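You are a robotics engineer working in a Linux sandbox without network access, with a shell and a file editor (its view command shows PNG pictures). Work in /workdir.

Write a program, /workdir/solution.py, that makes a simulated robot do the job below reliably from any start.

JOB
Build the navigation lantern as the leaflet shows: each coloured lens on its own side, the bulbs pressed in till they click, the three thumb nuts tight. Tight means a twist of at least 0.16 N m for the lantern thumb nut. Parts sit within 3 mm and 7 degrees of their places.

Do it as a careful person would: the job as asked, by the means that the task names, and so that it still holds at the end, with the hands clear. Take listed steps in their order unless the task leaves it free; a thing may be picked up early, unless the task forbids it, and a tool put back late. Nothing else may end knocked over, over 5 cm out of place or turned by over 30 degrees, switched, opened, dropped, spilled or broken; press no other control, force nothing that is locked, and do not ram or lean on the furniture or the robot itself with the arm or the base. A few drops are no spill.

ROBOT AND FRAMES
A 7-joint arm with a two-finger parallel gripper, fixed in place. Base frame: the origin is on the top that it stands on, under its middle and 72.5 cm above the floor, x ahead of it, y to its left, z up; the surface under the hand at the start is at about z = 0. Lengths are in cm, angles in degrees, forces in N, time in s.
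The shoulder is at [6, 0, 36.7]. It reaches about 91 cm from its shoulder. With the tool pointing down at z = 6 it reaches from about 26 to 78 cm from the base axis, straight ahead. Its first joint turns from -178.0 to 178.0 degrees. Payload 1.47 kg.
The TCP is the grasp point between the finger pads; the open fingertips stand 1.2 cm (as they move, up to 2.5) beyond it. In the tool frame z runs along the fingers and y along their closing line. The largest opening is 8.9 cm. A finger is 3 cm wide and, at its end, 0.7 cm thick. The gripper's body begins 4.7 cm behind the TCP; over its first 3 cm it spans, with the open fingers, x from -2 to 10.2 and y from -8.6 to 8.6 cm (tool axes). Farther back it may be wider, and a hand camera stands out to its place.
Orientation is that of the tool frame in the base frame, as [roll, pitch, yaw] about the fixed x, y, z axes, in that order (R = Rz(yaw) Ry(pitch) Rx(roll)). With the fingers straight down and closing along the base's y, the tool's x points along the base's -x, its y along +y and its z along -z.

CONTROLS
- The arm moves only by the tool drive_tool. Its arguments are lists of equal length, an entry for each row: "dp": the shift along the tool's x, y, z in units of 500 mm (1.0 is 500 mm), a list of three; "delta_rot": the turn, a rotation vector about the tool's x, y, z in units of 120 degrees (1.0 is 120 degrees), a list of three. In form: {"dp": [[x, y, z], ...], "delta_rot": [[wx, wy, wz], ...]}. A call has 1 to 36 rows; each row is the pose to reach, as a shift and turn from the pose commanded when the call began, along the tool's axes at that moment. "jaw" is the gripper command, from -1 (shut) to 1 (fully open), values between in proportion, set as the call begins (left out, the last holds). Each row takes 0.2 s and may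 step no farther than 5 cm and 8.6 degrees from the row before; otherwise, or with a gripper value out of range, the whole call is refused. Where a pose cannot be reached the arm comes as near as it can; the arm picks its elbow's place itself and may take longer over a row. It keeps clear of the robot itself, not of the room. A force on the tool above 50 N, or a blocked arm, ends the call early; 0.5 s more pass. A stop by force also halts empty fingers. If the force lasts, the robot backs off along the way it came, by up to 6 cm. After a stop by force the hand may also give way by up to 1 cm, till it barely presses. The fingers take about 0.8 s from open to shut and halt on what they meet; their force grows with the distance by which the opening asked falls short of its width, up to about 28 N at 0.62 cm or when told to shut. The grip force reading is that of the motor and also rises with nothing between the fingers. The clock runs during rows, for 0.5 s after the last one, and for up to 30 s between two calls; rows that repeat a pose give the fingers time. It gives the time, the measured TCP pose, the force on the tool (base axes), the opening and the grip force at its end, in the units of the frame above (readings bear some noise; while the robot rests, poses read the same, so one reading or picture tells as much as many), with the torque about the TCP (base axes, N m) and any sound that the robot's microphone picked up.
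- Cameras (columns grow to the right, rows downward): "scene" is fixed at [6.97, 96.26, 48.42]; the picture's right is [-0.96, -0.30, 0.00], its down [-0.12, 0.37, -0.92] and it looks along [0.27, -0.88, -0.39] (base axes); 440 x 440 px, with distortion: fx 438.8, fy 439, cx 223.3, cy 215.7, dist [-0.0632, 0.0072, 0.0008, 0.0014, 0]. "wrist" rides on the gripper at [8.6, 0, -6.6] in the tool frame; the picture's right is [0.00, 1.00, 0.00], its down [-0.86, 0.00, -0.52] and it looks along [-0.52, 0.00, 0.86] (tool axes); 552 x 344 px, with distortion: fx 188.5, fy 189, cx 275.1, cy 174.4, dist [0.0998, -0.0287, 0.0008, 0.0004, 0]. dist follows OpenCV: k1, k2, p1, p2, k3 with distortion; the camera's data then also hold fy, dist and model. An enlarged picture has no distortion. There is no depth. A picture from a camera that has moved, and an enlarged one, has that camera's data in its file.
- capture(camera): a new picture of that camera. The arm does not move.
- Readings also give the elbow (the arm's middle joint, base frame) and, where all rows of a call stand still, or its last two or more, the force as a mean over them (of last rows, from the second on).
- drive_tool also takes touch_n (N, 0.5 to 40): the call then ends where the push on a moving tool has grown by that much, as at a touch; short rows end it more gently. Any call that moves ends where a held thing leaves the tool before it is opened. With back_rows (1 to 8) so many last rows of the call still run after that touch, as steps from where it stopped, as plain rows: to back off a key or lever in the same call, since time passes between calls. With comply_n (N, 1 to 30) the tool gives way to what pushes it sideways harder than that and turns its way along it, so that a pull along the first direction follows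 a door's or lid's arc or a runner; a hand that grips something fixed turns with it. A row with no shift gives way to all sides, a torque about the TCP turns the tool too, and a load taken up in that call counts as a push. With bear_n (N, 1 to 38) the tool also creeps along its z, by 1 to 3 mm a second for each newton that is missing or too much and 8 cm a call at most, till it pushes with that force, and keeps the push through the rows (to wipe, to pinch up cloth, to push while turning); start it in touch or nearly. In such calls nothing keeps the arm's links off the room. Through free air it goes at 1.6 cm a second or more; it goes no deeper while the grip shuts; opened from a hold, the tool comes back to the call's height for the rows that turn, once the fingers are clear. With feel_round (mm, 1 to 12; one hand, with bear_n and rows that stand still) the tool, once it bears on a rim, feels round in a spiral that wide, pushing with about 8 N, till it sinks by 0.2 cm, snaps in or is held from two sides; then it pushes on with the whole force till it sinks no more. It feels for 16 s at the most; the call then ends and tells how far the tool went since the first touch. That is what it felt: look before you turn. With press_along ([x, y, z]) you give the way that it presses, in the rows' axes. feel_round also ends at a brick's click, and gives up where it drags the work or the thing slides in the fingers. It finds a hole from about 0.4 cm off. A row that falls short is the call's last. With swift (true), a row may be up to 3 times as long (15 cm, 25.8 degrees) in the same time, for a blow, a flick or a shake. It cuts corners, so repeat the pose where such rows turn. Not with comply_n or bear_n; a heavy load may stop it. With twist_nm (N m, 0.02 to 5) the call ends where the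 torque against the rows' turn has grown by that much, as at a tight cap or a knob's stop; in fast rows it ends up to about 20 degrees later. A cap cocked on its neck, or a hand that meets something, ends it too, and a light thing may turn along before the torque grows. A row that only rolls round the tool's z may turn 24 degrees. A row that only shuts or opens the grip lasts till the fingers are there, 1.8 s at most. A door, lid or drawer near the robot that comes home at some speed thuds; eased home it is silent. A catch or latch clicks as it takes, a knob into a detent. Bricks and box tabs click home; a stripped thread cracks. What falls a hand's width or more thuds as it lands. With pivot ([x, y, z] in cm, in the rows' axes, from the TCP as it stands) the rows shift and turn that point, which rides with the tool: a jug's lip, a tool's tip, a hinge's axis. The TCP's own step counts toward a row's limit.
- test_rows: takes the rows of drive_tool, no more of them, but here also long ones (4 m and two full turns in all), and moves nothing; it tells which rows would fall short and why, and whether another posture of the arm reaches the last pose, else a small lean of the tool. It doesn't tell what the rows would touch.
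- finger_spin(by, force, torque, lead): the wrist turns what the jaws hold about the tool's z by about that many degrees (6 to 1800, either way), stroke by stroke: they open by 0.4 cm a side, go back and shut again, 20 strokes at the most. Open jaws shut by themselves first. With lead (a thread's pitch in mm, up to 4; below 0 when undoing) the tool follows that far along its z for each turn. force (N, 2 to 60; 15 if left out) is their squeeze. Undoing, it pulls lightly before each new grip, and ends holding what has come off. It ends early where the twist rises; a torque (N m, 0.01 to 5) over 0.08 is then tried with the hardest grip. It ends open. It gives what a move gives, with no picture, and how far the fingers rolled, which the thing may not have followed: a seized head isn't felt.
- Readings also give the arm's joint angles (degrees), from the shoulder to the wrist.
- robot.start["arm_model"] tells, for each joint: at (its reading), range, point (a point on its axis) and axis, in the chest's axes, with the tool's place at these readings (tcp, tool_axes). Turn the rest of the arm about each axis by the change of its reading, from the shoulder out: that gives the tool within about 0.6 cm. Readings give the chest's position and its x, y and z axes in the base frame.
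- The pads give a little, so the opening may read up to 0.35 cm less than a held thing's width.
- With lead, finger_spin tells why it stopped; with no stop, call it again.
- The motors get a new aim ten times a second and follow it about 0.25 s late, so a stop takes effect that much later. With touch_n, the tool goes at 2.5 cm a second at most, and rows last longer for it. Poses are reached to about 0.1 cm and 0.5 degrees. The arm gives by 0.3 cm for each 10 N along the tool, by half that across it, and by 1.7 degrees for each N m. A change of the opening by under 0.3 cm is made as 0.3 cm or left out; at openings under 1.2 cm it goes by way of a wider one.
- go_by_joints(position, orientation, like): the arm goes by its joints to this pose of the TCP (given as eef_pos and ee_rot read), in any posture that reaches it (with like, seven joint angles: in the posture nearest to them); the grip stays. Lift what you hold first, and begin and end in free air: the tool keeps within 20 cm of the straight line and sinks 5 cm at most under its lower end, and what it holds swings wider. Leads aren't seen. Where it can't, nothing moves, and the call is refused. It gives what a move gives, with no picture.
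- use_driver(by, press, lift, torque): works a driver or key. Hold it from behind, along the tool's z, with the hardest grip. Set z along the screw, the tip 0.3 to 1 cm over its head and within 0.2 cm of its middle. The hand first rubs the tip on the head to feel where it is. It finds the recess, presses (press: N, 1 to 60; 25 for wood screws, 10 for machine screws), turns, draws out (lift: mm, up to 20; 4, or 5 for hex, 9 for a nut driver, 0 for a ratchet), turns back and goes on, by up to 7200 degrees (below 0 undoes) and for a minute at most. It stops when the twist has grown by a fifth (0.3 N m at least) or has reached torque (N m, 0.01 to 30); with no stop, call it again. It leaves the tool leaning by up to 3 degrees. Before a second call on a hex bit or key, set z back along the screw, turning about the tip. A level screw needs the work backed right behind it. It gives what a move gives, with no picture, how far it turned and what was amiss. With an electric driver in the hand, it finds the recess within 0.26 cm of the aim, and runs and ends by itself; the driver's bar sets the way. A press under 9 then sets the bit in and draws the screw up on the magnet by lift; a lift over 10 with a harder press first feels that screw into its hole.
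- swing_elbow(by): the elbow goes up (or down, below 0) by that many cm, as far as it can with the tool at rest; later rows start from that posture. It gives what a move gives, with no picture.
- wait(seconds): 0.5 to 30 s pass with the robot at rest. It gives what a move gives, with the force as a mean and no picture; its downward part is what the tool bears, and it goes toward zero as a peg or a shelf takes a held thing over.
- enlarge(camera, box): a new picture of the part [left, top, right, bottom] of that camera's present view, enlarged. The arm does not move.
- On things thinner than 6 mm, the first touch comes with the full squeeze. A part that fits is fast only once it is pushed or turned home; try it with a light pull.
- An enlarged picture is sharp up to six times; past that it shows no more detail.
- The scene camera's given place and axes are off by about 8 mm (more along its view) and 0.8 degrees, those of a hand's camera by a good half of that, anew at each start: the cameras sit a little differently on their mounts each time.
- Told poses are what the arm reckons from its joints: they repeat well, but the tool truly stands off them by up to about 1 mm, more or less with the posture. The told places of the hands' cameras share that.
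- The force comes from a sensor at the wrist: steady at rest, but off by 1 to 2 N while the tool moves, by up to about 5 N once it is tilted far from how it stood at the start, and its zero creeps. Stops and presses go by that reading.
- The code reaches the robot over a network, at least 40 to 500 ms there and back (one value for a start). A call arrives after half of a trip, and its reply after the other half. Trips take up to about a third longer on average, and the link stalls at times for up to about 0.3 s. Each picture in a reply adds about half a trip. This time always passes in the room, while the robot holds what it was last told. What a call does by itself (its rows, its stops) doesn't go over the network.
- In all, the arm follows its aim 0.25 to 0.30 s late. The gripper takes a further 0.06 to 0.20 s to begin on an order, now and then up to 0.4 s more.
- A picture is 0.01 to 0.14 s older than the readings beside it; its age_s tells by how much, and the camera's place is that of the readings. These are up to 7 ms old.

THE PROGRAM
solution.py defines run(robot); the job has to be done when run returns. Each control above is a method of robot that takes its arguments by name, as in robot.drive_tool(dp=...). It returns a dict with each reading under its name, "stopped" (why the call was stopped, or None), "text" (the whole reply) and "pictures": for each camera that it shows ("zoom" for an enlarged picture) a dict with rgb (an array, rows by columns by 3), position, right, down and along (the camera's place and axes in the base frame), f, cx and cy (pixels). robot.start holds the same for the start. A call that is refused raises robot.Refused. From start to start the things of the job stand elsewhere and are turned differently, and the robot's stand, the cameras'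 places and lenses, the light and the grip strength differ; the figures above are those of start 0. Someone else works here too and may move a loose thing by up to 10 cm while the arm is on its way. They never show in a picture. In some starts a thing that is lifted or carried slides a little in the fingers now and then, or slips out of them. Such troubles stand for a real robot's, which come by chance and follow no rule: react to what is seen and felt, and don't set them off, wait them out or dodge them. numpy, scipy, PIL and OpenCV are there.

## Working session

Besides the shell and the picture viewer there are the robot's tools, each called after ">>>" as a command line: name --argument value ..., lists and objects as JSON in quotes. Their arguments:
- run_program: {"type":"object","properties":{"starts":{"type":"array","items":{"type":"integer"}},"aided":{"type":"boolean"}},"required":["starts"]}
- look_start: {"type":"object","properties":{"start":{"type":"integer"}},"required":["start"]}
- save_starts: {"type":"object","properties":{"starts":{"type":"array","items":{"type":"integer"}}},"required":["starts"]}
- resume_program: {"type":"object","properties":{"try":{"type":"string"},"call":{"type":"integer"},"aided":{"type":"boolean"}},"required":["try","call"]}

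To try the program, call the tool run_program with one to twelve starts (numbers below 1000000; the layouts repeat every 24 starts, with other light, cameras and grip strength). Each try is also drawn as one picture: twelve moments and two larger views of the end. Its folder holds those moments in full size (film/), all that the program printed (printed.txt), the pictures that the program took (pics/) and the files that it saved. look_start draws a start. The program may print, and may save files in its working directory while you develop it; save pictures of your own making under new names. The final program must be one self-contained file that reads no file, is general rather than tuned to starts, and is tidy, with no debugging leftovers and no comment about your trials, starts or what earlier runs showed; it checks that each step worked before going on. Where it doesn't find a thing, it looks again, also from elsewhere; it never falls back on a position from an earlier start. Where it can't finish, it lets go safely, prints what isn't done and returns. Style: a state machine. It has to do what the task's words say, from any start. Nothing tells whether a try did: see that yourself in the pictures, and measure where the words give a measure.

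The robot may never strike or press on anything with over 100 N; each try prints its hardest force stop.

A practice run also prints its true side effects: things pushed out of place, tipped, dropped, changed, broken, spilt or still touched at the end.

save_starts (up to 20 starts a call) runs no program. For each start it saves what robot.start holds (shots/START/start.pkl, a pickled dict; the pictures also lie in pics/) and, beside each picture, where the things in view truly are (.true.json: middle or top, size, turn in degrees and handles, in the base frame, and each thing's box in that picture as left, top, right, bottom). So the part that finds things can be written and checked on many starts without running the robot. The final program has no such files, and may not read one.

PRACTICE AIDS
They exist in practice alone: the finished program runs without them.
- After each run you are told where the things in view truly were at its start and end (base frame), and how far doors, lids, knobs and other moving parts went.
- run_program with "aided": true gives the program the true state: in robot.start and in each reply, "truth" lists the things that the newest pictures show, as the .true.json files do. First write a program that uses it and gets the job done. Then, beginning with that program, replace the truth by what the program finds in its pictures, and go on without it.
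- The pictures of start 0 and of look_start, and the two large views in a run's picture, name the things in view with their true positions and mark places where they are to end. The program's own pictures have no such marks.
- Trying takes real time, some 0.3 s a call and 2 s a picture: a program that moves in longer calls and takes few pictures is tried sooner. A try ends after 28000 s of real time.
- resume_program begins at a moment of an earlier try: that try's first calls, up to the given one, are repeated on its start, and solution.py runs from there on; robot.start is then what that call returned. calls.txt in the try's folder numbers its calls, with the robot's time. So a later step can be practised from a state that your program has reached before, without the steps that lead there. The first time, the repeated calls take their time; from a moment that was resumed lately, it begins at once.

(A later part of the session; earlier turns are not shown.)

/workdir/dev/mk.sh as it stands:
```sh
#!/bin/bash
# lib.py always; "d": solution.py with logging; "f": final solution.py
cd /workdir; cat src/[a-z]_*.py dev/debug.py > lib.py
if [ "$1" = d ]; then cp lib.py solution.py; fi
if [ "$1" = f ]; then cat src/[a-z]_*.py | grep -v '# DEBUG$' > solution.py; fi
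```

```bash
cd /workdir && cat src/j_steps.py src/k_hand.py; cat dev/debug.py; cat dev/rs.py; cat dev/rp.py
```

```text
# -------------------------------------------------------------------------------------------------------- leaflet

# A step: the part, what carries it, its seat on that, and the entry, home and lean of its goals.
Step = namedtuple('Step', 'shape carrier seat entry home lean')

STEPS = [
    *[Step(BULB, BASE, rigid(polar(SOCKET_RADIUS, angle, FLOOR_TOP + 0.05)), 1.15, 0.8, 21)
      for angle in (PORT, STERN, STARBOARD)],
    *[Step(SCREEN, BASE, spin(angle) @ shift(SCREEN_RADIUS, 0, FLOOR_TOP), 1.6, 0.35, 36) for angle in RODS],
    *[Step(lens, BASE, spin(angle) @ shift(z=FLOOR_TOP), 0.6, 0.35, 36)
      for lens, angle in ((GREEN_LENS, STARBOARD), (WHITE_LENS, STERN), (RED_LENS, PORT))],
    Step(DECK, BASE, shift(z=DECK_SEAT), ROD_TOP - DECK_SEAT, 6.0, 36),
    Step(BULB, DECK, shift(z=0.6), 1.3, 0.9, 21),
    Step(ROUND_LENS, DECK, shift(z=0.5), 0.4, 0.22, 36),
    Step(TOP, BASE, shift(z=TOP_SEAT), ROD_TOP - TOP_SEAT, 1.0, 36),
    *[Step(NUT, BASE, rigid(polar(ROD_RADIUS, angle, 14.0)), 1.0, 0.8, 16) for angle in RODS]]


def seat_goals(step, carrier):
    """All the poses in which a step's part sits right in its seat."""
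    seat = carrier.pose @ step.seat
    turns = [spin(angle) for angle in range(0, 360, 15)] if step.shape.round else [np.eye(4)]
    poses = np.array([seat @ turn @ alike for turn in turns for alike in step.shape.alike])
    return Goals(poses, np.zeros(len(poses)), step.lean, ROD_TOP + 1.5 - seat[2, 3], carrier, step.entry, step.home)


# ----------------------------------------------------------------------------------------------------------- hand

IN_HAND, BY_THE_WALL = (0.1, 0.1, 0.15, 1, 3, 1), (0.05, 0.06, 0.05, 0.6, 0.7, 0.7)
SLIDES = [rigid((x, 0, z), (0, lean, 0)) for x in (0, -0.4, 0.4) for z in (0, -0.4, 0.4, 0.8)
          for lean in (0, -12, 12, -25, 25)]


class Hand:
    """Takes parts up and puts them down."""

    def __init__(self, mover):
        self.mover, self.arm, self.camera = mover, mover.arm, mover.camera

    def picture_of(self, shape, pose):
        return self.camera.shoot(apply(pose, shape.middle), 1.15 * shape.radius + 1.2)

    def reach_for(self, thing, grasp, grip):
        """Brings the open fingers down round a part, after a last look at it unless something hides it."""
        self.arm.jaw(jaw_room(grip))
        self.mover.travel(lifted(thing.pose @ grasp, APPROACH))
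        picture, obstacles = self.picture_of(thing.shape, thing.pose), self.mover.obstacles(thing)
        pose = fit(thing.shape, thing.pose, [picture], (0.2, 0.2, 0.03, 0.3, 0.3, 0.5), 0.25, obstacles=obstacles)
        score, moved = support(thing.shape, pose, [picture], obstacles), unlikeness(thing.shape, pose, thing.pose)
        DEBUG.note('last look', thing.shape, pose, [picture], score, (pose - thing.pose)[:3, 3])  # DEBUG
        if score > 0.35 and moved < 0.4:
            thing.pose = pose
        elif obstacles.hides(thing.cloud[::9], picture.eye).mean() < 0.4:
            raise Setback(f'the {thing.shape.name} is not where it was')
        self.arm.drive([lifted(thing.pose @ grasp, APPROACH - 0.5), thing.pose @ grasp], touch_n=5)
        if gap(self.arm.aim, thing.pose @ grasp)[0] > 0.25:
            raise Setback(f'the fingers did not get down to the {thing.shape.name}')
        lacking = grip.depth - tip_reach(grip.width) + apply(inv(grasp), grip.point)[2]
        if grip.depth == SHALLOW:
            self.grope(lifted(self.arm.aim, -0.5))
        elif grip.play and lacking > 0.1:  # a part taken askew springs out of the very tips
            self.grope(self.arm.aim @ shift(z=lacking + 0.1))

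    def grope(self, pose):
        """Feels on toward the pose; if the tips touch on the way, lifts them just clear."""
        if not self.arm.drive([pose], step=0.12, touch_n=2):
            self.arm.drive([lifted(self.arm.aim, 0.12)])

    def pick(self, thing, move):
        self.reach_for(thing, move.grasp, move.grip)
        self.arm.jaw(squeeze(move.grip))
        taken = inv(self.arm.aim) @ thing.pose
        self.mover.held = Held(thing, taken, move.grip, taken)
        DEBUG.say('closed', self.arm.opening, move.grip.width, 'lean', leaning(self.arm.aim))  # DEBUG
        self.feel()
        if not self.arm.drive([lifted(self.arm.aim, APPROACH)], step=1.5):
            raise Setback(f'the {thing.shape.name} did not come up')

    def holds(self):
        return bool(self.mover.held) and self.arm.opening > squeeze(self.mover.held.grip) + 0.13

    def feel(self):
        if not self.holds():
            raise Setback(f'the {self.mover.held.thing.shape.name} is not in the fingers')

    def measure(self):
        """Fits the held part's pose in the fingers to a picture, and tells if it has slid."""
        self.feel()
        thing, _, grip, taken = self.mover.held
        shape, obstacles = thing.shape, self.mover.obstacles()
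        picture = self.picture_of(shape, self.arm.pose @ taken)
        tool = self.arm.pose
        if obstacles.hides(apply(tool @ taken, shape.cloud[::9]), picture.eye).mean() > 0.25:
            return False
        pads = tool @ shift(z=tip_reach(grip.width) - grip.depth)
        own = inv(pads) @ tool @ taken
        edge_on = grip.width < 1
        poses = [fit(shape, tool @ taken, [picture], BY_THE_WALL if edge_on else IN_HAND, 0.2, pads)]
        poses += [fit(shape, pads @ slide @ own, [picture], IN_HAND, 0.2, pads)
                  for slide in (SLIDES[:1] if shape is SCREEN and edge_on else SLIDES)]
        scores = [support(shape, pose, [picture], obstacles) - 0.1 * min(1, unlikeness(shape, pose, tool @ taken))
                  for pose in poses]
        best = int(np.argmax(scores)) if max(scores) > scores[0] + 0.05 else 0
        DEBUG.note('in hand', shape, poses[best], [picture], scores[0], max(scores), best, (inv(pads) @ poses[best] @ inv(own))[:3, 3], turn_of(inv(pads) @ poses[best] @ inv(own)))  # DEBUG
        if scores[best] < 0.3:
            raise Setback(f'the {shape.name} cannot be made out in the fingers')
        thing.pose, seen = poses[best], inv(tool) @ poses[best]
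        slid = unlikeness(shape, seen, taken) > 0.3
        self.mover.held = Held(thing, seen, grip, seen if slid else taken)
        return slid

    def lower(self, goal, height, force):
        """Takes the held part to so high over the goal, or till it touches; tells how high over the goal it is."""
        held = self.mover.held
        self.arm.drive([shift(z=height) @ goal @ inv(held.pose)], step=0.5, touch_n=force)
        self.feel()
        held.thing.pose = self.arm.pose @ held.pose
        DEBUG.say('lower to', height, 'with', force, 'at', held.thing.pose[2, 3] - goal[2, 3], self.arm.force)  # DEBUG
        return held.thing.pose[2, 3] - goal[2, 3]

    def release(self, rise):
        """Opens the fingers and takes them up and away."""
        self.arm.jaw(max(jaw_room(self.mover.held.grip), self.arm.opening + 0.85))
        self.mover.held = None
        self.withdraw(rise)

    def withdraw(self, rise):
        self.arm.drive([lifted(self.arm.aim, rise)], step=2)


class DEBUG:
    import pickle, time
    count, trace, clock, t0, quiet = 0, [], 0, time.time(), False

    @classmethod
    def number(c):
        c.count += 1
        return c.count - 1

    @classmethod
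    def fmt(c, v):
        if isinstance(v, np.ndarray) and v.shape == (4, 4):
            return '(%.2f %.2f %.2f|h%.1f t%.1f)' % (*v[:3, 3], bearing(v[:3, 0]), angle_between(v[:3, 2], UP))
        if isinstance(v, np.ndarray):
            return '[' + ' '.join('%.3g' % (round(x, 2) + 0) for x in v.ravel()) + ']'
        return '%.2f' % v if isinstance(v, float) else str(v)

    @classmethod
    def say(c, *a):
        if not c.quiet:
            with open('log.txt', 'a') as f:
                f.write('%d/%d ' % (c.clock, c.time.time() - c.t0) + ' '.join(map(c.fmt, a)) + '\n')

    @classmethod
    def note(c, label, shape, pose, pictures, *a):
        if c.quiet:
            return
        c.say('#%d' % len(c.trace), label, shape.name, pose, *a)
        c.trace.append((label, shape.name, pose, [(p.number, p.told, p.f, p.centre, p.tool, p.opening) for p in pictures], pictures[0].camera.correction))
        c.pickle.dump(c.trace, open('trace.pkl', 'wb'))

    @classmethod
    def reply(c, r):
        c.clock = r.get('clock', c.clock)
        known = ('clock', 'eef_pos', 'ee_rot', 'ft_force', 'wrist_torque', 'opening', 'gripper_force', 'joint angles', 'elbow', 'chest', 'mean force', 'picture', 'text', 'arm_model', 'truth', 'joints allow')
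        odd = [(k + ": " + str(v))[:(140 if "reach" in k else 60)] for k, v in r.items() if not k.startswith(known) and v is not None]
        if odd:
            c.say('   >', np.array(r['eef_pos']), 'F', np.array(r['ft_force']), 'op', r['opening'], *odd)

    points, RESUME, EARLY, CAP = [], None, False, 5400

    @classmethod
    def watch(c):
        if c.time.time() - c.t0 > c.CAP:
            raise Stuck('real time cap')

    @classmethod
    def checkpoint(c, b, why):
        m = b.mover; ts = m.things; ix = lambda t: ts.index(t) if t in ts else None
        c.points.append(dict(why=why, clock=c.clock, things=[(t.shape.name, t.pose) for t in ts], seated=[ix(t) for t in b.seated], thing=ix(b.thing),
                             cast=m.camera.cast, mounts=list(m.camera.mounts), mount=m.camera.mount, correction=m.camera.correction, aim=b.arm.aim, opening=b.arm.opening, joints=b.arm.joints,
                             held=m.held and (ix(m.held.thing), m.held.pose, tuple(m.held.grip)), last_seen=list(b.last_seen)))
        c.say('checkpoint', len(c.points) - 1)
        c.pickle.dump(c.points, open('points.pkl', 'wb'))

    @classmethod
    def restore(c, b, p):
        by = {v.name: v for v in globals().values() if isinstance(v, Shape)}
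        m = b.mover; m.things[:] = [Thing(by[n], pose) for n, pose in p['things']]
        b.seated = [m.things[i] for i in p['seated']]; b.thing = None if p['thing'] is None else m.things[p['thing']]
        m.camera.mounts, m.camera.mount, m.camera.correction = p['mounts'], p['mount'], p['correction']
        b.arm.aim, b.last_seen, b.surveyed, m.camera.cast = p['aim'], p['last_seen'], True, p.get('cast', (0, 0))

    @classmethod
    def resume(c, b):
        c.t0 = c.time.time()
        if c.RESUME:
            c.restore(b, c.pickle.loads(c.RESUME))
            return State.CHOOSE
"""rs.py RUN checkpoint: builds a solution.py that resumes there, prints the call number"""
import sys,glob,pickle,re,os
d=glob.glob(f'/workdir/runs/{sys.argv[1]}')[0]; p=pickle.load(open(d+'/points.pkl','rb'))[int(sys.argv[2])]
os.system('/workdir/dev/mk.sh d')
open('/workdir/solution.py','a').write(f'\nDEBUG.RESUME={pickle.dumps(p)!r}\n')
print(p['why'],p['clock'],len(p['seated']))
for l in open(d+'/calls.txt'):
    m=re.findall(r'[\d.]+',l)
    if len(m)>1 and abs(float(m[1])-p['clock'])<1.5: print(l.strip()[:100])
open('/workdir/solution.py','a').write('''
def run(robot):
    if 'wrist' not in (robot.start.get('pictures') or {}): robot.start['pictures'] = robot.capture(camera='wrist')['pictures']
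    Builder(robot).run()
''')
from off import *
import pickle
class R:
    class Refused(Exception): pass
def builder(run,k):
    d=glob.glob(f'/workdir/runs/{run}')[0]; s=int(d.split('start')[-1])
    r=R(); r.start=pickle.load(open(f'/workdir/shots/{s%24}/start.pkl','rb'))
    b=Builder(r); p=pickle.load(open(d+'/points.pkl','rb'))[k]; DEBUG.restore(b,p)
    b.arm.pose=b.arm.aim; b.arm.joints=p['joints']; b.arm.opening=p['opening']
    if p['held']: i,pose,g=p['held']; b.mover.held=Held(b.mover.things[i],pose,Grip(*g),pose)
    return b
```

```bash
cd /workdir && cp solution.py final_v1.py && cp -r src src_v1 && dev/mk.sh d && ls -d runs/*start15 runs/*start39 runs/*start63 runs/*start87 runs/*start111 2>/dev/null; cat dev/sm.sh; cat src/i_plan.py
```

```text
runs/029_start39
runs/037_start87
runs/042_start111
#!/bin/bash
# sm.sh RUNPREFIX : one-line summaries
for r in /workdir/runs/$1_*; do
echo "${r##*start}: t=$(tail -1 $r/log.txt | cut -d' ' -f1) snaps=$(grep -c 'heard: snap' $r/log.txt) other=$(grep 'heard:' $r/log.txt | grep -v 'heard: snap' | grep -oE 'heard: [a-z]+' | cut -c8- | tr '\n' ' ') swingfail=$(grep -c 'swing .* False' $r/log.txt) unw=$(grep -c unwound $r/log.txt) | $(grep SETBACK $r/log.txt | sed -E 's/.*SETBACK (the )?//; s/starboard |lantern |light |anchor |thumb //' | cut -c1-34 | uniq -c | awk '{$1=($1>1?$1"x":""); printf "%s;", $0}' | cut -c1-${2:-330})"
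done


# -------------------------------------------------------------------------------------------------------- planning

APPROACH = 4.5
MOST_LEAN = 62.0

# Goals: poses for a part and their costs, how far the tool may lean there, and from how high it must come down.
# Where the part fits into something, that is the carrier: they meet at the entry's height over the goal, and the
# part is in once it is lower than home.
Goals = namedtuple('Goals', 'poses costs lean rise carrier entry home', defaults=(MOST_LEAN, APPROACH, None, 0, 0))
# A move: a grasp (the tool's pose in the part's frame), the grip that it takes, and the goal.
Move = namedtuple('Move', 'grasp grip goal')


def jaw_room(grip):
    """The opening with which the fingers come to a grip and leave it."""
    return float(np.clip(grip.width + 0.85, 1.3, FULL_OPENING))


def squeeze(grip):
    """The opening to ask for: short enough of the width for the full force."""
    return max(grip.width - grip.play - 1.0, 0.0)


def headings(pose):
    """The pose's turn, facing every way."""
    return [spin(heading) @ rigid(turn=turn_of(pose)) for heading in range(0, 360, 30)]


def leaning(poses):
    return angle_between(poses[..., :3, 2], -UP)


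def rough_grips(thing):
    """Level grips from all sides on a part as it lies, whatever its faces."""
    to_own, closings = inv(thing.pose), polar(1, np.arange(0, 180, 10))
    along = closings @ (thing.cloud - thing.middle).T
    points, widths = thing.middle + closings * (along.max(1) + along.min(1))[:, None] / 2, np.ptp(along, axis=1)
    depth = min(0.55, np.ptp(thing.cloud[:, 2]) / 2 - 0.12)
    return [Grip(apply(to_own, point), to_own[:3, :3] @ closing, width, depth, width / 4, width - widths.min() + 0.1)
            for point, closing, width in zip(points, closings, widths) if width < 7.5]


def all_grasps(grips):
    """Grasps, their grips' numbers and their costs: each grip, leaning any way, anywhere on the pads."""
    leans = np.array([pitch(lean) for lean in range(0, 360, 5 if grips[0].play else 10)])
    grasps, numbers, costs = [], [], []
    for (number, grip), sign in itertools.product(enumerate(grips), (1, -1)):
        upright = abs(grip.closing[2]) > 0.99
        along = unit(np.cross((0, 1, 0), grip.closing) if upright else grip.closing * grip.closing[2] - UP)
        frame = shift(*grip.point)
        frame[:3, :3] = np.column_stack([np.cross(sign * grip.closing, along), sign * grip.closing, along])
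        for side, share in itertools.product(np.unique(grip.aside * np.linspace(-1, 1, 5)), (1, 0.7, 0.35)):
            grasps.append(frame @ leans @ shift(side, 0, share * grip.depth - tip_reach(grip.width)))
            numbers += [number] * len(leans)
            costs += [grip.cost + 0.5 * abs(side) + 2 * (1 - share)] * len(leans)
    return np.concatenate(grasps), np.array(numbers), np.array(costs)


class Planner:
    """Chooses how to grasp a part and where to take it."""

    def __init__(self, mover, scout):
        self.mover, self.chain, self.scout = mover, mover.chain, scout
        self.shunned = []

    @contextlib.contextmanager
    def trying(self, pose):
        """Shuns a pose of the tool from now on if what is done there fails."""
        self.shunned.append(pose)
        yield
        self.shunned.pop()

    def plan(self, thing, seats):
        """A move to a seat; else to where the part stands and can go on; else to where it can be stood up."""
        return (self.pair(thing, seats) or self.by_way_of(thing, self.standing(thing), seats) or
                self.by_way_of(thing, self.lying(thing), seats, self.standing(thing)))

    def shifting(self, thing, seats):
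        """A move that takes a part out of an awkward place by any grip, if need be brushing what is beside it."""
        if thing.shape is SCREEN:
            places, grips = self.parking(thing, headings(SCREEN.rests[1])), None
        else:
            places, grips = self.parking(thing, headings(thing.pose)), rough_grips(thing)
        return (self.by_way_of(thing, places, seats, self.standing(thing), grips=grips) or
                self.pair(thing, places, grips) or self.pair(thing, places, grips, least=-0.4))

    def by_way_of(self, thing, places, *onward, grips=None):
        """The best move to one of the places from which a further move leads to one of the onward goals."""
        for _ in range(6):
            move = self.pair(thing, places, grips)
            if not move or any(self.pair(Thing(thing.shape, move.goal), goals, instead_of=thing) for goals in onward):
                return move
            keep = [unlikeness(thing.shape, pose, move.goal) > 0.8 * thing.shape.radius for pose in places.poses]
            places = places._replace(poses=places.poses[keep], costs=places.costs[keep])
        return None

    def screwing(self, nut, grip):
        """The upright grasp on a nut that leaves the wrist most room to turn either way."""
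        grasps = np.array([shift(z=grip.point[2] - grip.depth + tip_reach(grip.width)) @ spin(heading) @ DOWN
                           for heading in range(0, 360, 15)])
        obstacles = self.mover.obstacles(nut, *self.scout.all(BASE))
        joints, strain = self.reach(nut.pose @ grasps, APPROACH)
        costs = np.minimum(strain, 20) + [self.crowding(obstacles, pose, at, grip.width, jaw_room(grip), 0)
                                          for pose, at in zip(nut.pose @ grasps, joints)]
        costs = np.max([np.roll(costs, k) for k in range(-4, 5)], 0)
        if np.isinf(costs.min()):
            raise Setback('no way to turn a nut')
        return grasps[np.argmin(costs + abs(joints[:, 6] - self.mover.arm.joints[6]) / 500)]

    def standing(self, thing):
        """Places where the part can stand: for a screen, the free holders; a nut may also lean on its rim."""
        if thing.shape is NUT:
            return self.parking(thing, [turn for tilt in (0, 25, 48) for turn in headings(pitch(tilt))])
        if thing.shape is not SCREEN:
            return self.parking(thing, [spin(heading) for heading in range(0, 360, 20)])
        board = self.scout.all(PARTS_BOARD)[0]
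        poses = [in_holder(board, holder) @ alike for holder in self.vacant(HOLDERS, thing) for alike in SCREEN.alike]
        return ranked(poses)._replace(carrier=board, entry=1.3, home=1.0)

    def lying(self, thing):
        """Places where the part can lie on its side: for a screen, across free cups, which bare its edges."""
        if thing.shape is not SCREEN:
            rests = thing.shape.rests[1:2] + [pitch(105)] * (thing.shape is NUT)
            return self.parking(thing, [turn for rest in rests for turn in headings(rest)])
        board = self.scout.all(PARTS_BOARD)[0]
        return ranked([SCREEN.lying(turn, apply(board.pose, (x, y, CUP_TOP))) @ alike
                       for x, y in self.vacant(CUPS, thing) for turn in headings(SCREEN.rests[1])
                       for alike in SCREEN.alike[:2]])

    def vacant(self, berths, thing):
        """The berths on the parts board that no other part is near, and that this one is not in already."""
        board = self.scout.all(PARTS_BOARD)[0]
        taken = [(apply(inv(board.pose), other.middle)[:2], 3 if other is not thing else 0.5 * (not self.mover.held))
                 for other in self.scout.all(*STOCK)]
        return [berth for berth in berths if all(norm(berth - spot) >= apart for spot, apart in taken)]

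    def parking(self, thing, turns):
        """Free places on the boards where the part can be set down in one of these turns."""
        shape, boards = thing.shape, self.scout.all(PARTS_BOARD) + self.scout.all(LENS_BOARD)
        if not turns:
            return ranked([])
        obstacles, inside = self.mover.obstacles(thing), 12.5 - min(shape.radius, 4.5)
        spots = np.concatenate([apply(board.pose, block((-inside, inside), (-inside, inside), (BOARD_TOP,) * 2, 2.0))
                                for board in boards])
        poses = [shape.lying(turn, 0 * UP) for turn in turns]
        clouds = np.array([apply(pose, shape.cloud[::len(shape.cloud) // 40]) for pose in poses])
        rooms = obstacles.tree.query(spots[:, None, None] + clouds, distance_upper_bound=7)[0].min(2, initial=7)
        costs = np.where(rooms > 0.8, awkwardness(spots)[:, None] - rooms / 4, np.inf)
        chosen = likeliest([(-cost, spot) for cost, spot in zip(costs.min(1), spots) if np.isfinite(cost)], 5, 5)
        costs = costs + [angle_between(pose[:3, 2], UP) / 20 for pose in poses]
        options = [(rigid(spot + drop * UP) @ pose, cost + 3 * drop) for spot in chosen
                   for pose, cost in zip(poses, costs[norm(spots - spot, axis=1).argmin()] - costs.min())
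                   for drop in ((0, 0.3, 0.8) if shape is NUT else (0,)) if np.isfinite(cost)]
        return Goals(np.reshape([pose for pose, _ in options], (-1, 4, 4)), np.array([cost for _, cost in options]))

    def pair(self, thing, goals, grips=None, instead_of=None, least=0.0):
        """The best move that picks the part up and takes it to one of the goals, if there is one."""
        grips = thing.shape.grips if grips is None else grips
        if not (len(goals.poses) and grips):
            return None
        grasps, numbers, costs = all_grasps(grips)
        picks = thing.pose @ grasps
        end_leans = np.degrees(np.arccos(np.clip(-grasps[:, :3, 2] @ goals.poses[:, 2, :3].T, -1, 1))).min(1)
        costs = costs + (leaning(picks) / 40) ** 2 + (end_leans / 40) ** 2 + 3 * abs(picks[:, 2, 1])
        chosen = np.flatnonzero((leaning(picks) < MOST_LEAN) & (end_leans < goals.lean) & (abs(picks[:, 2, 1]) < 0.7))
        if not len(chosen):
            return None
        joints, strain = self.reach(picks[chosen], APPROACH)
        others = self.mover.obstacles(thing, instead_of)
        around = Obstacles(others.things + [thing])
        lowest, best, tries = np.inf, None, 0
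        for k in np.argsort(costs[chosen] + strain):
            grasp, grip, cost = grasps[chosen[k]], grips[numbers[chosen[k]]], costs[chosen[k]] + strain[k]
            if cost >= lowest or tries > (40 if best else 400):
                break
            opening = jaw_room(grip)
            cost += self.crowding(around, picks[chosen[k]], joints[k], opening - 0.1, opening, APPROACH, least)
            if cost < lowest:
                tries += 1
                extra, goal = self.placing(grasp, grip, goals, others)
                if cost + extra < lowest:
                    lowest, best = cost + extra, Move(grasp, grip, goal)
        return best

    def placing(self, grasp, grip, goals, obstacles, least=0.0):
        """The goal that is best reached with this grasp, leaving at least so much room, and its cost."""
        ends = goals.poses @ grasp
        chosen = np.flatnonzero(leaning(ends) < goals.lean)
        chosen = chosen[obstacles.floor_room(ends[chosen], grip.width, jaw_room(grip)) >= least]
        lowest, best = np.inf, None
        if len(chosen):
            joints, strain = self.reach(ends[chosen], goals.rise)
            costs = goals.costs[chosen] + strain
            for k in np.argsort(costs)[:30]:
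                if costs[k] >= lowest:
                    break
                cost = costs[k] + self.crowding(obstacles, ends[chosen[k]], joints[k], grip.width, jaw_room(grip),
                                                goals.rise, least)
                if cost < lowest and goals.carrier:
                    cost += 2 * self.blindness(obstacles, ends[chosen[k]], goals.entry)
                if cost < lowest:
                    lowest, best = cost, goals.poses[chosen[k]]
        return lowest, best

    def blindness(self, obstacles, pose, entry):
        """The share of the space at the fingertips that is hidden from the camera just before the part goes in."""
        pose = shift(z=entry + 0.6) @ pose
        spots = apply(pose, [(0, y, z) for y in (-0.7, 0, 0.7) for z in (1.5, 3)])
        return obstacles.hides(spots, apply(pose, self.mover.camera.mount[:3, 3])).mean()

    def reach(self, poses, rise):
        """The joints for the poses, and the strain there or above them; more of it near poses that have failed."""
        joints, strain = self.chain.postures(np.concatenate([poses, lifted(poses, rise)]))
        strain = strain.reshape(2, -1).max(0)
        for failed in self.shunned:
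            turns = angle_between(poses[:, :3, :3].transpose(0, 2, 1), failed[:3, :3].T).max(1)
            strain += 2 * (norm(poses[:, :3, 3] - failed[:3, 3], axis=1) < 2.5) * np.clip(1 - turns / 25, 0, 1)
        return joints[:len(poses)], strain

    def crowding(self, obstacles, pose, joints, narrow, wide, rise, least=0.0):
        """A cost for how near the hand comes to anything on its way down to the pose: infinite if it touches."""
        room = 0.4
        for height in [0, 0.7] + list(np.arange(1.5, rise + 0.7, 1.5)):
            room = min(room, obstacles.hand_room(lifted(pose, height), narrow, wide, 0.4))
            if room < least:
                return np.inf
        return 2.5 * (0.4 - room) if obstacles.link_room(self.chain, joints) > 0.5 else np.inf


def ranked(poses):
    """Goals for these poses, the handier the better."""
    poses = np.reshape(poses, (-1, 4, 4))
    return Goals(poses, awkwardness(poses[:, :3, 3]))


def awkwardness(points):
    """How far the points are from the middle of the arm's reach."""
    return abs(norm(points[..., :2] - [6, 0], axis=-1) - 42) / 20
```

>>> run_program --starts '[135]' --aided false

```text
start 135: the program ran to its end; ended at 2547 s after 1936 calls; force stops 0; side effects: none; picture: runs/047_start135/film.png
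truly, at the start (base frame, cm): lantern base middle [34.8, -4.9, 7.5], turned 88.0 degrees; red port lens middle [18.9, 14.6, 3.2], turned -94.0 degrees; light screen middle [20.5, -20.5, 3.1], turned -90.0 degrees; white stern lens middle [25.0, 14.7, 3.2], turned -94.0 degrees; light screen middle [20.5, -28.5, 3.1], turned -90.0 degrees; green starboard lens middle [19.9, 28.1, 3.2], turned -94.0 degrees; light screen middle [20.5, -36.5, 3.1], turned -90.0 degrees; middle deck middle [38.3, -23.2, 2.6], turned -90.0 degrees; round anchor lens middle [39.7, 9.2, 3.2], turned -178.0 degrees; lantern top middle [35.4, 30.4, 2.9], turned -108.0 degrees; lantern bulb middle [25.7, -17.0, 1.7], turned -27.0 degrees; lantern bulb middle [26.5, -25.5, 2.7], turned -90.0 degrees; lantern bulb middle [49.7, -36.2, 0.8], turned 132.0 degrees; lantern bulb middle [30.0, -39.2, 1.7], turned 34.0 degrees; lantern thumb nut middle [36.2, -32.5, 1.7], turned -162.0 degrees; lantern thumb nut middle [39.3, -41.3, 1.7], turned -28.0 degrees
truly, at the end (base frame, cm): lantern base middle [34.8, -4.9, 7.5], turned 88.0 degrees; red port lens middle [18.9, 14.6, 3.2], turned -94.0 degrees; light screen middle [20.2, -20.4, 3.1], turned -91.0 degrees; white stern lens middle [25.0, 14.7, 3.2], turned -94.0 degrees; light screen middle [20.1, -36.4, 3.1], turned -91.0 degrees; green starboard lens middle [19.9, 28.1, 3.2], turned -94.0 degrees; light screen middle [37.5, -5.0, 5.6], turned -2.0 degrees; middle deck middle [38.0, -23.3, 2.6], turned -91.0 degrees; round anchor lens middle [39.7, 9.2, 3.2], turned -178.0 degrees; lantern top middle [35.4, 30.4, 2.9], turned -108.0 degrees; lantern bulb middle [25.4, -16.9, 1.7], turned -27.0 degrees; lantern bulb middle [36.4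, -2.7, 5.2], turned -59.0 degrees; lantern bulb middle [36.2, -7.3, 5.2], turned 72.0 degrees; lantern bulb middle [32.0, -4.8, 5.2], turned 109.0 degrees; lantern thumb nut middle [30.7, -34.4, 1.7], turned -160.0 degrees; lantern thumb nut middle [38.9, -41.4, 1.7], turned -28.0 degrees
Giving up: the light screen was picked up many times in vain. Not done: light screen, light screen, green starboard lens, white stern lens, red port lens, middle deck, bulb, round anchor lens, lantern top, thumb nut, thumb nut, thumb nut, tightening the nuts.
```

```bash
cd /workdir && dev/sm.sh 047 1500 && grep -n "== CHOOSE 3" runs/047_start135/log.txt | head -2 && awk '/== CHOOSE 3/{f=1} f' runs/047_start135/log.txt | head -120 | cut -c1-190
```

```text
135: t=2520/4575 snaps=3 other= swingfail=0 unw=0 | 
172:311/454 == CHOOSE 3
202:350/524 == CHOOSE 3
311/454 == CHOOSE 3
311/454 checkpoint 5
317/461 swing True True 56 off 0 [-69 -2 0 144 0 38 6]
320/465 swing True True 58 off 1 [-61 3 0 137 -12 45 -52]
320/467 #65 inspect light screen (20.31 -36.43 0.82|h90.2 t0.1) 1.04 [1.04 1.04]
320/471 == PICK 3
329/479 swing True True 86 off 12 [-73 4 4 153 -15 15 35]
330/481 #66 last look light screen (20.32 -36.38 0.89|h89.9 t0.1) 0.86 [0.01 0.05 -0.01]
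334/486 closed 0.27 0.30 lean 9.97
335/489 == CARRY 3
335/490 #67 in hand light screen (20.23 -36.36 5.43|h90.0 t0.1) 0.70 0.71 0 [-0.02 0.05 -0.01] [-0.11 -0.27 0.12]
337/493 == SEAT 3
337/494 #68 in hand light screen (20.34 -36.41 5.32|h89.9 t0.1) 0.72 0.73 0 [-0.02 0.05 -0.01] [-0.12 -0.26 0.2]
337/495 #69 sight cups (31.35 -28.90 -0.07|h-0.1 t0.0) 0.94 [-0.01 -0.02 0] [0 0 -0.08]
339/499 lower to 2.00 with 4 at 2.02 [-0.1 0.4 -0.6]
339/499 #70 in hand light screen (20.36 -36.42 2.84|h89.9 t0.3) 0.65 0.65 0 [0.01 0.06 0.01] [-0.13 0.14 0.19]
339/500 #71 sight cups (31.36 -28.87 -0.07|h-0.1 t0.0) 0.89 [-0.01 0.01 0] [0 0 -0.08]
340/502 lower to 1.70 with 4 at 1.71 [-0.8 0.3 -0.8]
341/504    > [20.5 -36.4 7.83] F [-0.5 0.7 -0.6] op 0.27 stopped: stopped in row 3: the force on the tool changed by  stopped in row 3: the force on the tool changed by as much a
341/504 lower to 0.50 with 3 at 1.23 [-0.5 0.7 -0.6]
342/506 == SEAT 3
342/507 #72 in hand light screen (20.33 -36.33 2.85|h89.5 t0.3) 0.63 0.66 0 [0.01 0.07 0.01] [-0.26 0.16 0.14]
342/507 #73 sight cups (31.35 -28.88 -0.07|h-0.1 t0.0) 0.91 [-0.01 0 0] [0 0 -0.08]
343/509 lower to 2.00 with 4 at 1.98 [-0.7 0.2 -0.6]
343/510 #74 in hand light screen (20.35 -36.44 2.85|h89.9 t0.7) 0.62 0.63 0 [-0.02 0.07 -0.01] [-0.3 -0.28 0.18]
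343/510 #75 sight cups (31.37 -28.88 -0.07|h-0.1 t0.0) 0.89 [0 0 0] [0 0 -0.05]
344/512 lower to 1.70 with 4 at 1.70 [-0.5 0.2 -0.5]
346/514 lower to 0.50 with 3 at 0.41 [-0.5 0.6 -0.8]
347/518    > [20.5 -36.6 6.62] F [-0.5 0.7 -0.2] op 0.27 stopped: stopped in row 2: the force on the tool changed by  stopped in row 2: the force on the tool changed by as much a
347/518 lower to -0.15 with 3 at 0.04 [-0.5 0.7 -0.2]
350/524 == CHOOSE 3
350/524 checkpoint 6
355/529 swing True True 61 off 7 [-77 -2 0 144 16 40 76]
355/531 #76 inspect light screen (20.32 -36.53 0.83|h90.2 t0.2) 1.02 [1.02 1.02]
355/535 == PICK 3
362/542 swing True True 42 off 9 [-73 4 4 152 -15 15 35]
363/543 #77 last look light screen (20.34 -36.54 0.89|h89.9 t0.1) 0.87 [0.02 -0.01 -0.01]
367/548 closed 0.32 0.30 lean 9.96
368/551 == CARRY 3
368/552 #78 in hand light screen (20.22 -36.52 5.48|h90.0 t0.3) 0.73 0.73 0 [-0.01 0.05 -0.01] [-0.08 -0.14 0.15]
370/556 == SEAT 3
370/556 #79 in hand light screen (20.39 -36.41 5.32|h89.9 t0.4) 0.70 0.70 0 [-0.01 0.05 -0.01] [-0.1 -0.12 0.2]
370/557 #80 sight cups (31.31 -28.90 -0.07|h-0.1 t0.0) 0.94 [-0.06 -0.02 0] [0 0 -0.07]
372/561 lower to 2.00 with 4 at 2.01 [-0.4 0 -0.4]
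372/561 #81 in hand light screen (20.26 -36.37 2.87|h90.0 t0.4) 0.55 0.55 0 [-0.01 0.05 0] [-0.13 -0.08 0.07]
372/562 #82 sight cups (31.32 -28.87 -0.07|h-0.1 t0.0) 0.91 [-0.04 0.02 0] [0 0 -0.06]
374/564 lower to 1.70 with 4 at 1.70 [-0.7 -0.2 -0.4]
375/566 lower to 0.50 with 3 at 0.46 [-0.2 0.1 -1.2]
376/569    > [20.5 -36.4 6.69] F [-0.2 0 -0.6] op 0.27 stopped: stopped in row 2: the force on the tool changed by  stopped in row 2: the force on the tool changed by as much a
376/569 lower to -0.15 with 3 at 0.10 [-0.2 0 -0.6]
378/572 == CHOOSE 3
378/572 checkpoint 7
382/577 swing True True 30 off 6 [-83 11 0 127 19 56 39]
382/579 #83 inspect light screen (20.33 -36.35 0.88|h89.3 t0.6) 1.03 [1.03 1.03]
382/582 == PICK 3
390/589 swing True True 41 off 9 [-73 4 4 153 -16 15 36]
391/590 #84 last look light screen (20.34 -36.33 0.89|h89.6 t0.1) 0.88 [0.03 0.03 -0.01]
395/594 closed 0.27 0.30 lean 9.97
396/596 == CARRY 3
396/597 #85 in hand light screen (20.21 -36.34 5.46|h89.4 t0.4) 0.71 0.72 0 [-0.02 0.06 -0.01] [-0.19 -0.22 0.17]
398/600 == SEAT 3
398/600 #86 in hand light screen (20.40 -36.39 5.33|h90.0 t0.1) 0.72 0.72 0 [-0.02 0.07 -0.01] [-0.16 -0.24 0.22]
398/601 #87 sight cups (31.31 -28.91 -0.07|h-0.1 t0.0) 0.94 [-0.05 -0.03 0] [0 0 -0.07]
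400/604 lower to 2.00 with 4 at 2.02 [0 0.1 -0.8]
400/604 #88 in hand light screen (20.30 -36.40 2.84|h90.1 t0.2) 0.62 0.62 0 [0 0.07 0] [-0.27 0.03 0.17]
400/609 #89 sight cups (31.33 -28.87 -0.07|h-0.1 t0.0) 0.90 [-0.03 0.01 0] [0 0 -0.07]
401/611 lower to 1.70 with 4 at 1.68 [-0.3 0.2 -0.6]
402/613 lower to 0.50 with 3 at 0.50 [-0.4 -0.1 -0.3]
403/616    > [20.4 -36.5 6.7] F [-0.5 0.2 -0.8] op 0.27 stopped: stopped in row 2: the force on the tool changed by  stopped in row 2: the force on the tool changed by as much a
403/616 lower to -0.15 with 3 at 0.10 [-0.5 0.2 -0.8]
406/622 == CHOOSE 3
406/622 checkpoint 8
411/627 swing True True 30 off 6 [-83 11 0 127 19 56 39]
411/629 #90 inspect light screen (20.30 -36.38 0.86|h89.3 t0.2) 1.04 [1.04 1.04]
411/633 == PICK 3
419/639 swing True True 41 off 4 [-73 4 4 153 -16 15 36]
420/641 #91 last look light screen (20.31 -36.36 0.89|h89.6 t0.1) 0.88 [0.01 0.02 -0.01]
424/646 closed 0.27 0.30 lean 10.00
425/648 == CARRY 3
425/649 #92 in hand light screen (20.26 -36.36 5.36|h89.4 t0.7) 0.69 0.69 0 [-0.05 0.06 -0.03] [-0.14 -0.65 0.22]
427/652 == SEAT 3
427/653 #93 in hand light screen (20.35 -36.33 5.34|h89.9 t0.2) 0.68 0.68 0 [-0.05 0.07 -0.03] [-0.16 -0.6 0.23]
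427/654 #94 sight cups (31.32 -28.89 -0.07|h-0.1 t0.0) 0.94 [-0.04 0 0] [0 0 -0.08]
429/657 lower to 2.00 with 4 at 2.04 [-0.1 0.2 -0.8]
429/657 #95 in hand light screen (20.28 -36.44 2.86|h90.0 t0.5) 0.57 0.57 0 [-0.01 0.06 -0.01] [-0.24 -0.13 0.1]
429/658 #96 sight cups (31.35 -28.88 -0.07|h-0.1 t0.0) 0.90 [-0.02 0.01 0] [0 0 -0.08]
430/660 lower to 1.70 with 4 at 1.64 [-0.4 0.3 -0.7]
431/663    > [20.4 -36.4 7.8] F [-0.6 0.2 0.5] op 0.27 stopped: stopped in row 3: the force on the tool changed by  stopped in row 3: the force on the tool changed by as much a
431/663 lower to 0.50 with 3 at 1.21 [-0.6 0.2 0.5]
432/664 == SEAT 3
432/665 #97 in hand light screen (20.33 -36.38 2.87|h89.8 t0.3) 0.66 0.67 0 [0 0.08 0] [-0.34 0.03 0.26]
432/666 #98 sight cups (31.32 -28.88 -0.07|h-0.1 t0.0) 0.90 [-0.04 0 0] [0 0 -0.08]
433/667 lower to 2.00 with 4 at 1.98 [-0.6 0.5 -1]
433/668 #99 in hand light screen (20.29 -36.46 2.85|h89.9 t0.3) 0.61 0.61 0 [-0.02 0.09 -0.01] [-0.34 -0.17 0.22]
433/669 #100 sight cups (31.31 -28.88 -0.07|h-0.1 t0.0) 0.89 [-0.05 0.01 0] [0 0 -0.09]
435/670 lower to 1.70 with 4 at 1.70 [-0.3 0.5 -0.8]
436/673    > [20.5 -36.6 7.79] F [-0.3 0.4 -0.9] op 0.27 stopped: stopped in row 3: the force on the tool changed by  stopped in row 3: the force on the tool changed by as much a
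436/673 lower to 0.50 with 3 at 1.20 [-0.3 0.4 -0.9]
437/676 == SEAT 3
437/676 #101 in hand light screen (20.29 -36.44 2.84|h89.9 t0.2) 0.65 0.65 0 [-0.01 0.09 -0.01] [-0.36 -0.13 0.19]
437/677 #102 sight cups (31.34 -28.89 -0.07|h-0.1 t0.0) 0.90 [-0.03 -0.01 0] [0 0 -0.08]
438/678 lower to 2.00 with 4 at 2.01 [-0.7 0 -0.7]
438/679 #103 in hand light screen (20.29 -36.34 2.84|h89.9 t0.4) 0.65 0.66 0 [0.01 0.09 0.01] [-0.4 0.14 0.2]
438/680 #104 sight cups (31.33 -28.87 -0.07|h-0.1 t0.0) 0.92 [-0.03 0.01 0] [0 0 -0.08]
439/681 lower to 1.70 with 4 at 1.67 [-0.8 0.3 -0.9]
440/684    > [20.5 -36.3 7.8] F [-0.2 0.1 -0.9] op 0.27 stopped: stopped in row 3: the force on the tool changed by  stopped in row 3: the force on the tool changed by as much a
440/684 lower to 0.50 with 3 at 1.20 [-0.2 0.1 -0.9]
441/686 == SEAT 3
441/686 #105 in hand light screen (20.37 -36.14 2.84|h89.8 t0.5) 0.66 0.67 0 [-0.05 0.09 -0.03] [-0.35 -0.63 0.27]
441/687 #106 sight cups (31.33 -28.90 -0.07|h-0.1 t0.0) 0.91 [-0.03 -0.02 0] [0 0 -0.09]
442/689 lower to 2.00 with 4 at 1.96 [-0.2 0.2 -1]
442/690 #107 in hand light screen (20.31 -36.56 2.80|h89.9 t0.2) 0.60 0.60 0 [-0.06 0.09 -0.03] [-0.42 -0.75 0.16]
442/690 #108 sight cups (31.34 -28.88 -0.07|h-0.1 t0.0) 0.86 [-0.02 0 0] [0 0 -0.09]
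444/692 lower to 1.70 with 4 at 1.74 [-0.3 0 -0.8]
445/695    > [20.5 -36.7 7.79] F [-0.3 0.6 1.2] op 0.27 stopped: stopped in row 3: the force on the tool changed by  stopped in row 3: the force on the tool changed by as much a
445/695 lower to 0.50 with 3 at 1.22 [-0.3 0.6 1.2]
446/697 == SEAT 3
446/698 #109 in hand light screen (20.33 -36.45 2.86|h89.9 t1.4) 0.51 0.59 1 [-0.04 0.1 -0.05] [-0.35 -1.97 0.17]
446/699 #110 sight cups (31.35 -28.89 -0.07|h-0.1 t0.0) 0.87 [-0.01 -0.01 0] [0 0 -0.08]
447/700 lower to 2.00 with 4 at 1.98 [-0.3 0.1 -0.6]
```

>>> save_starts --starts '[135]'

```text
shots/135: start.pkl, pics/000_scene.true.json, pics/000_wrist.true.json
```

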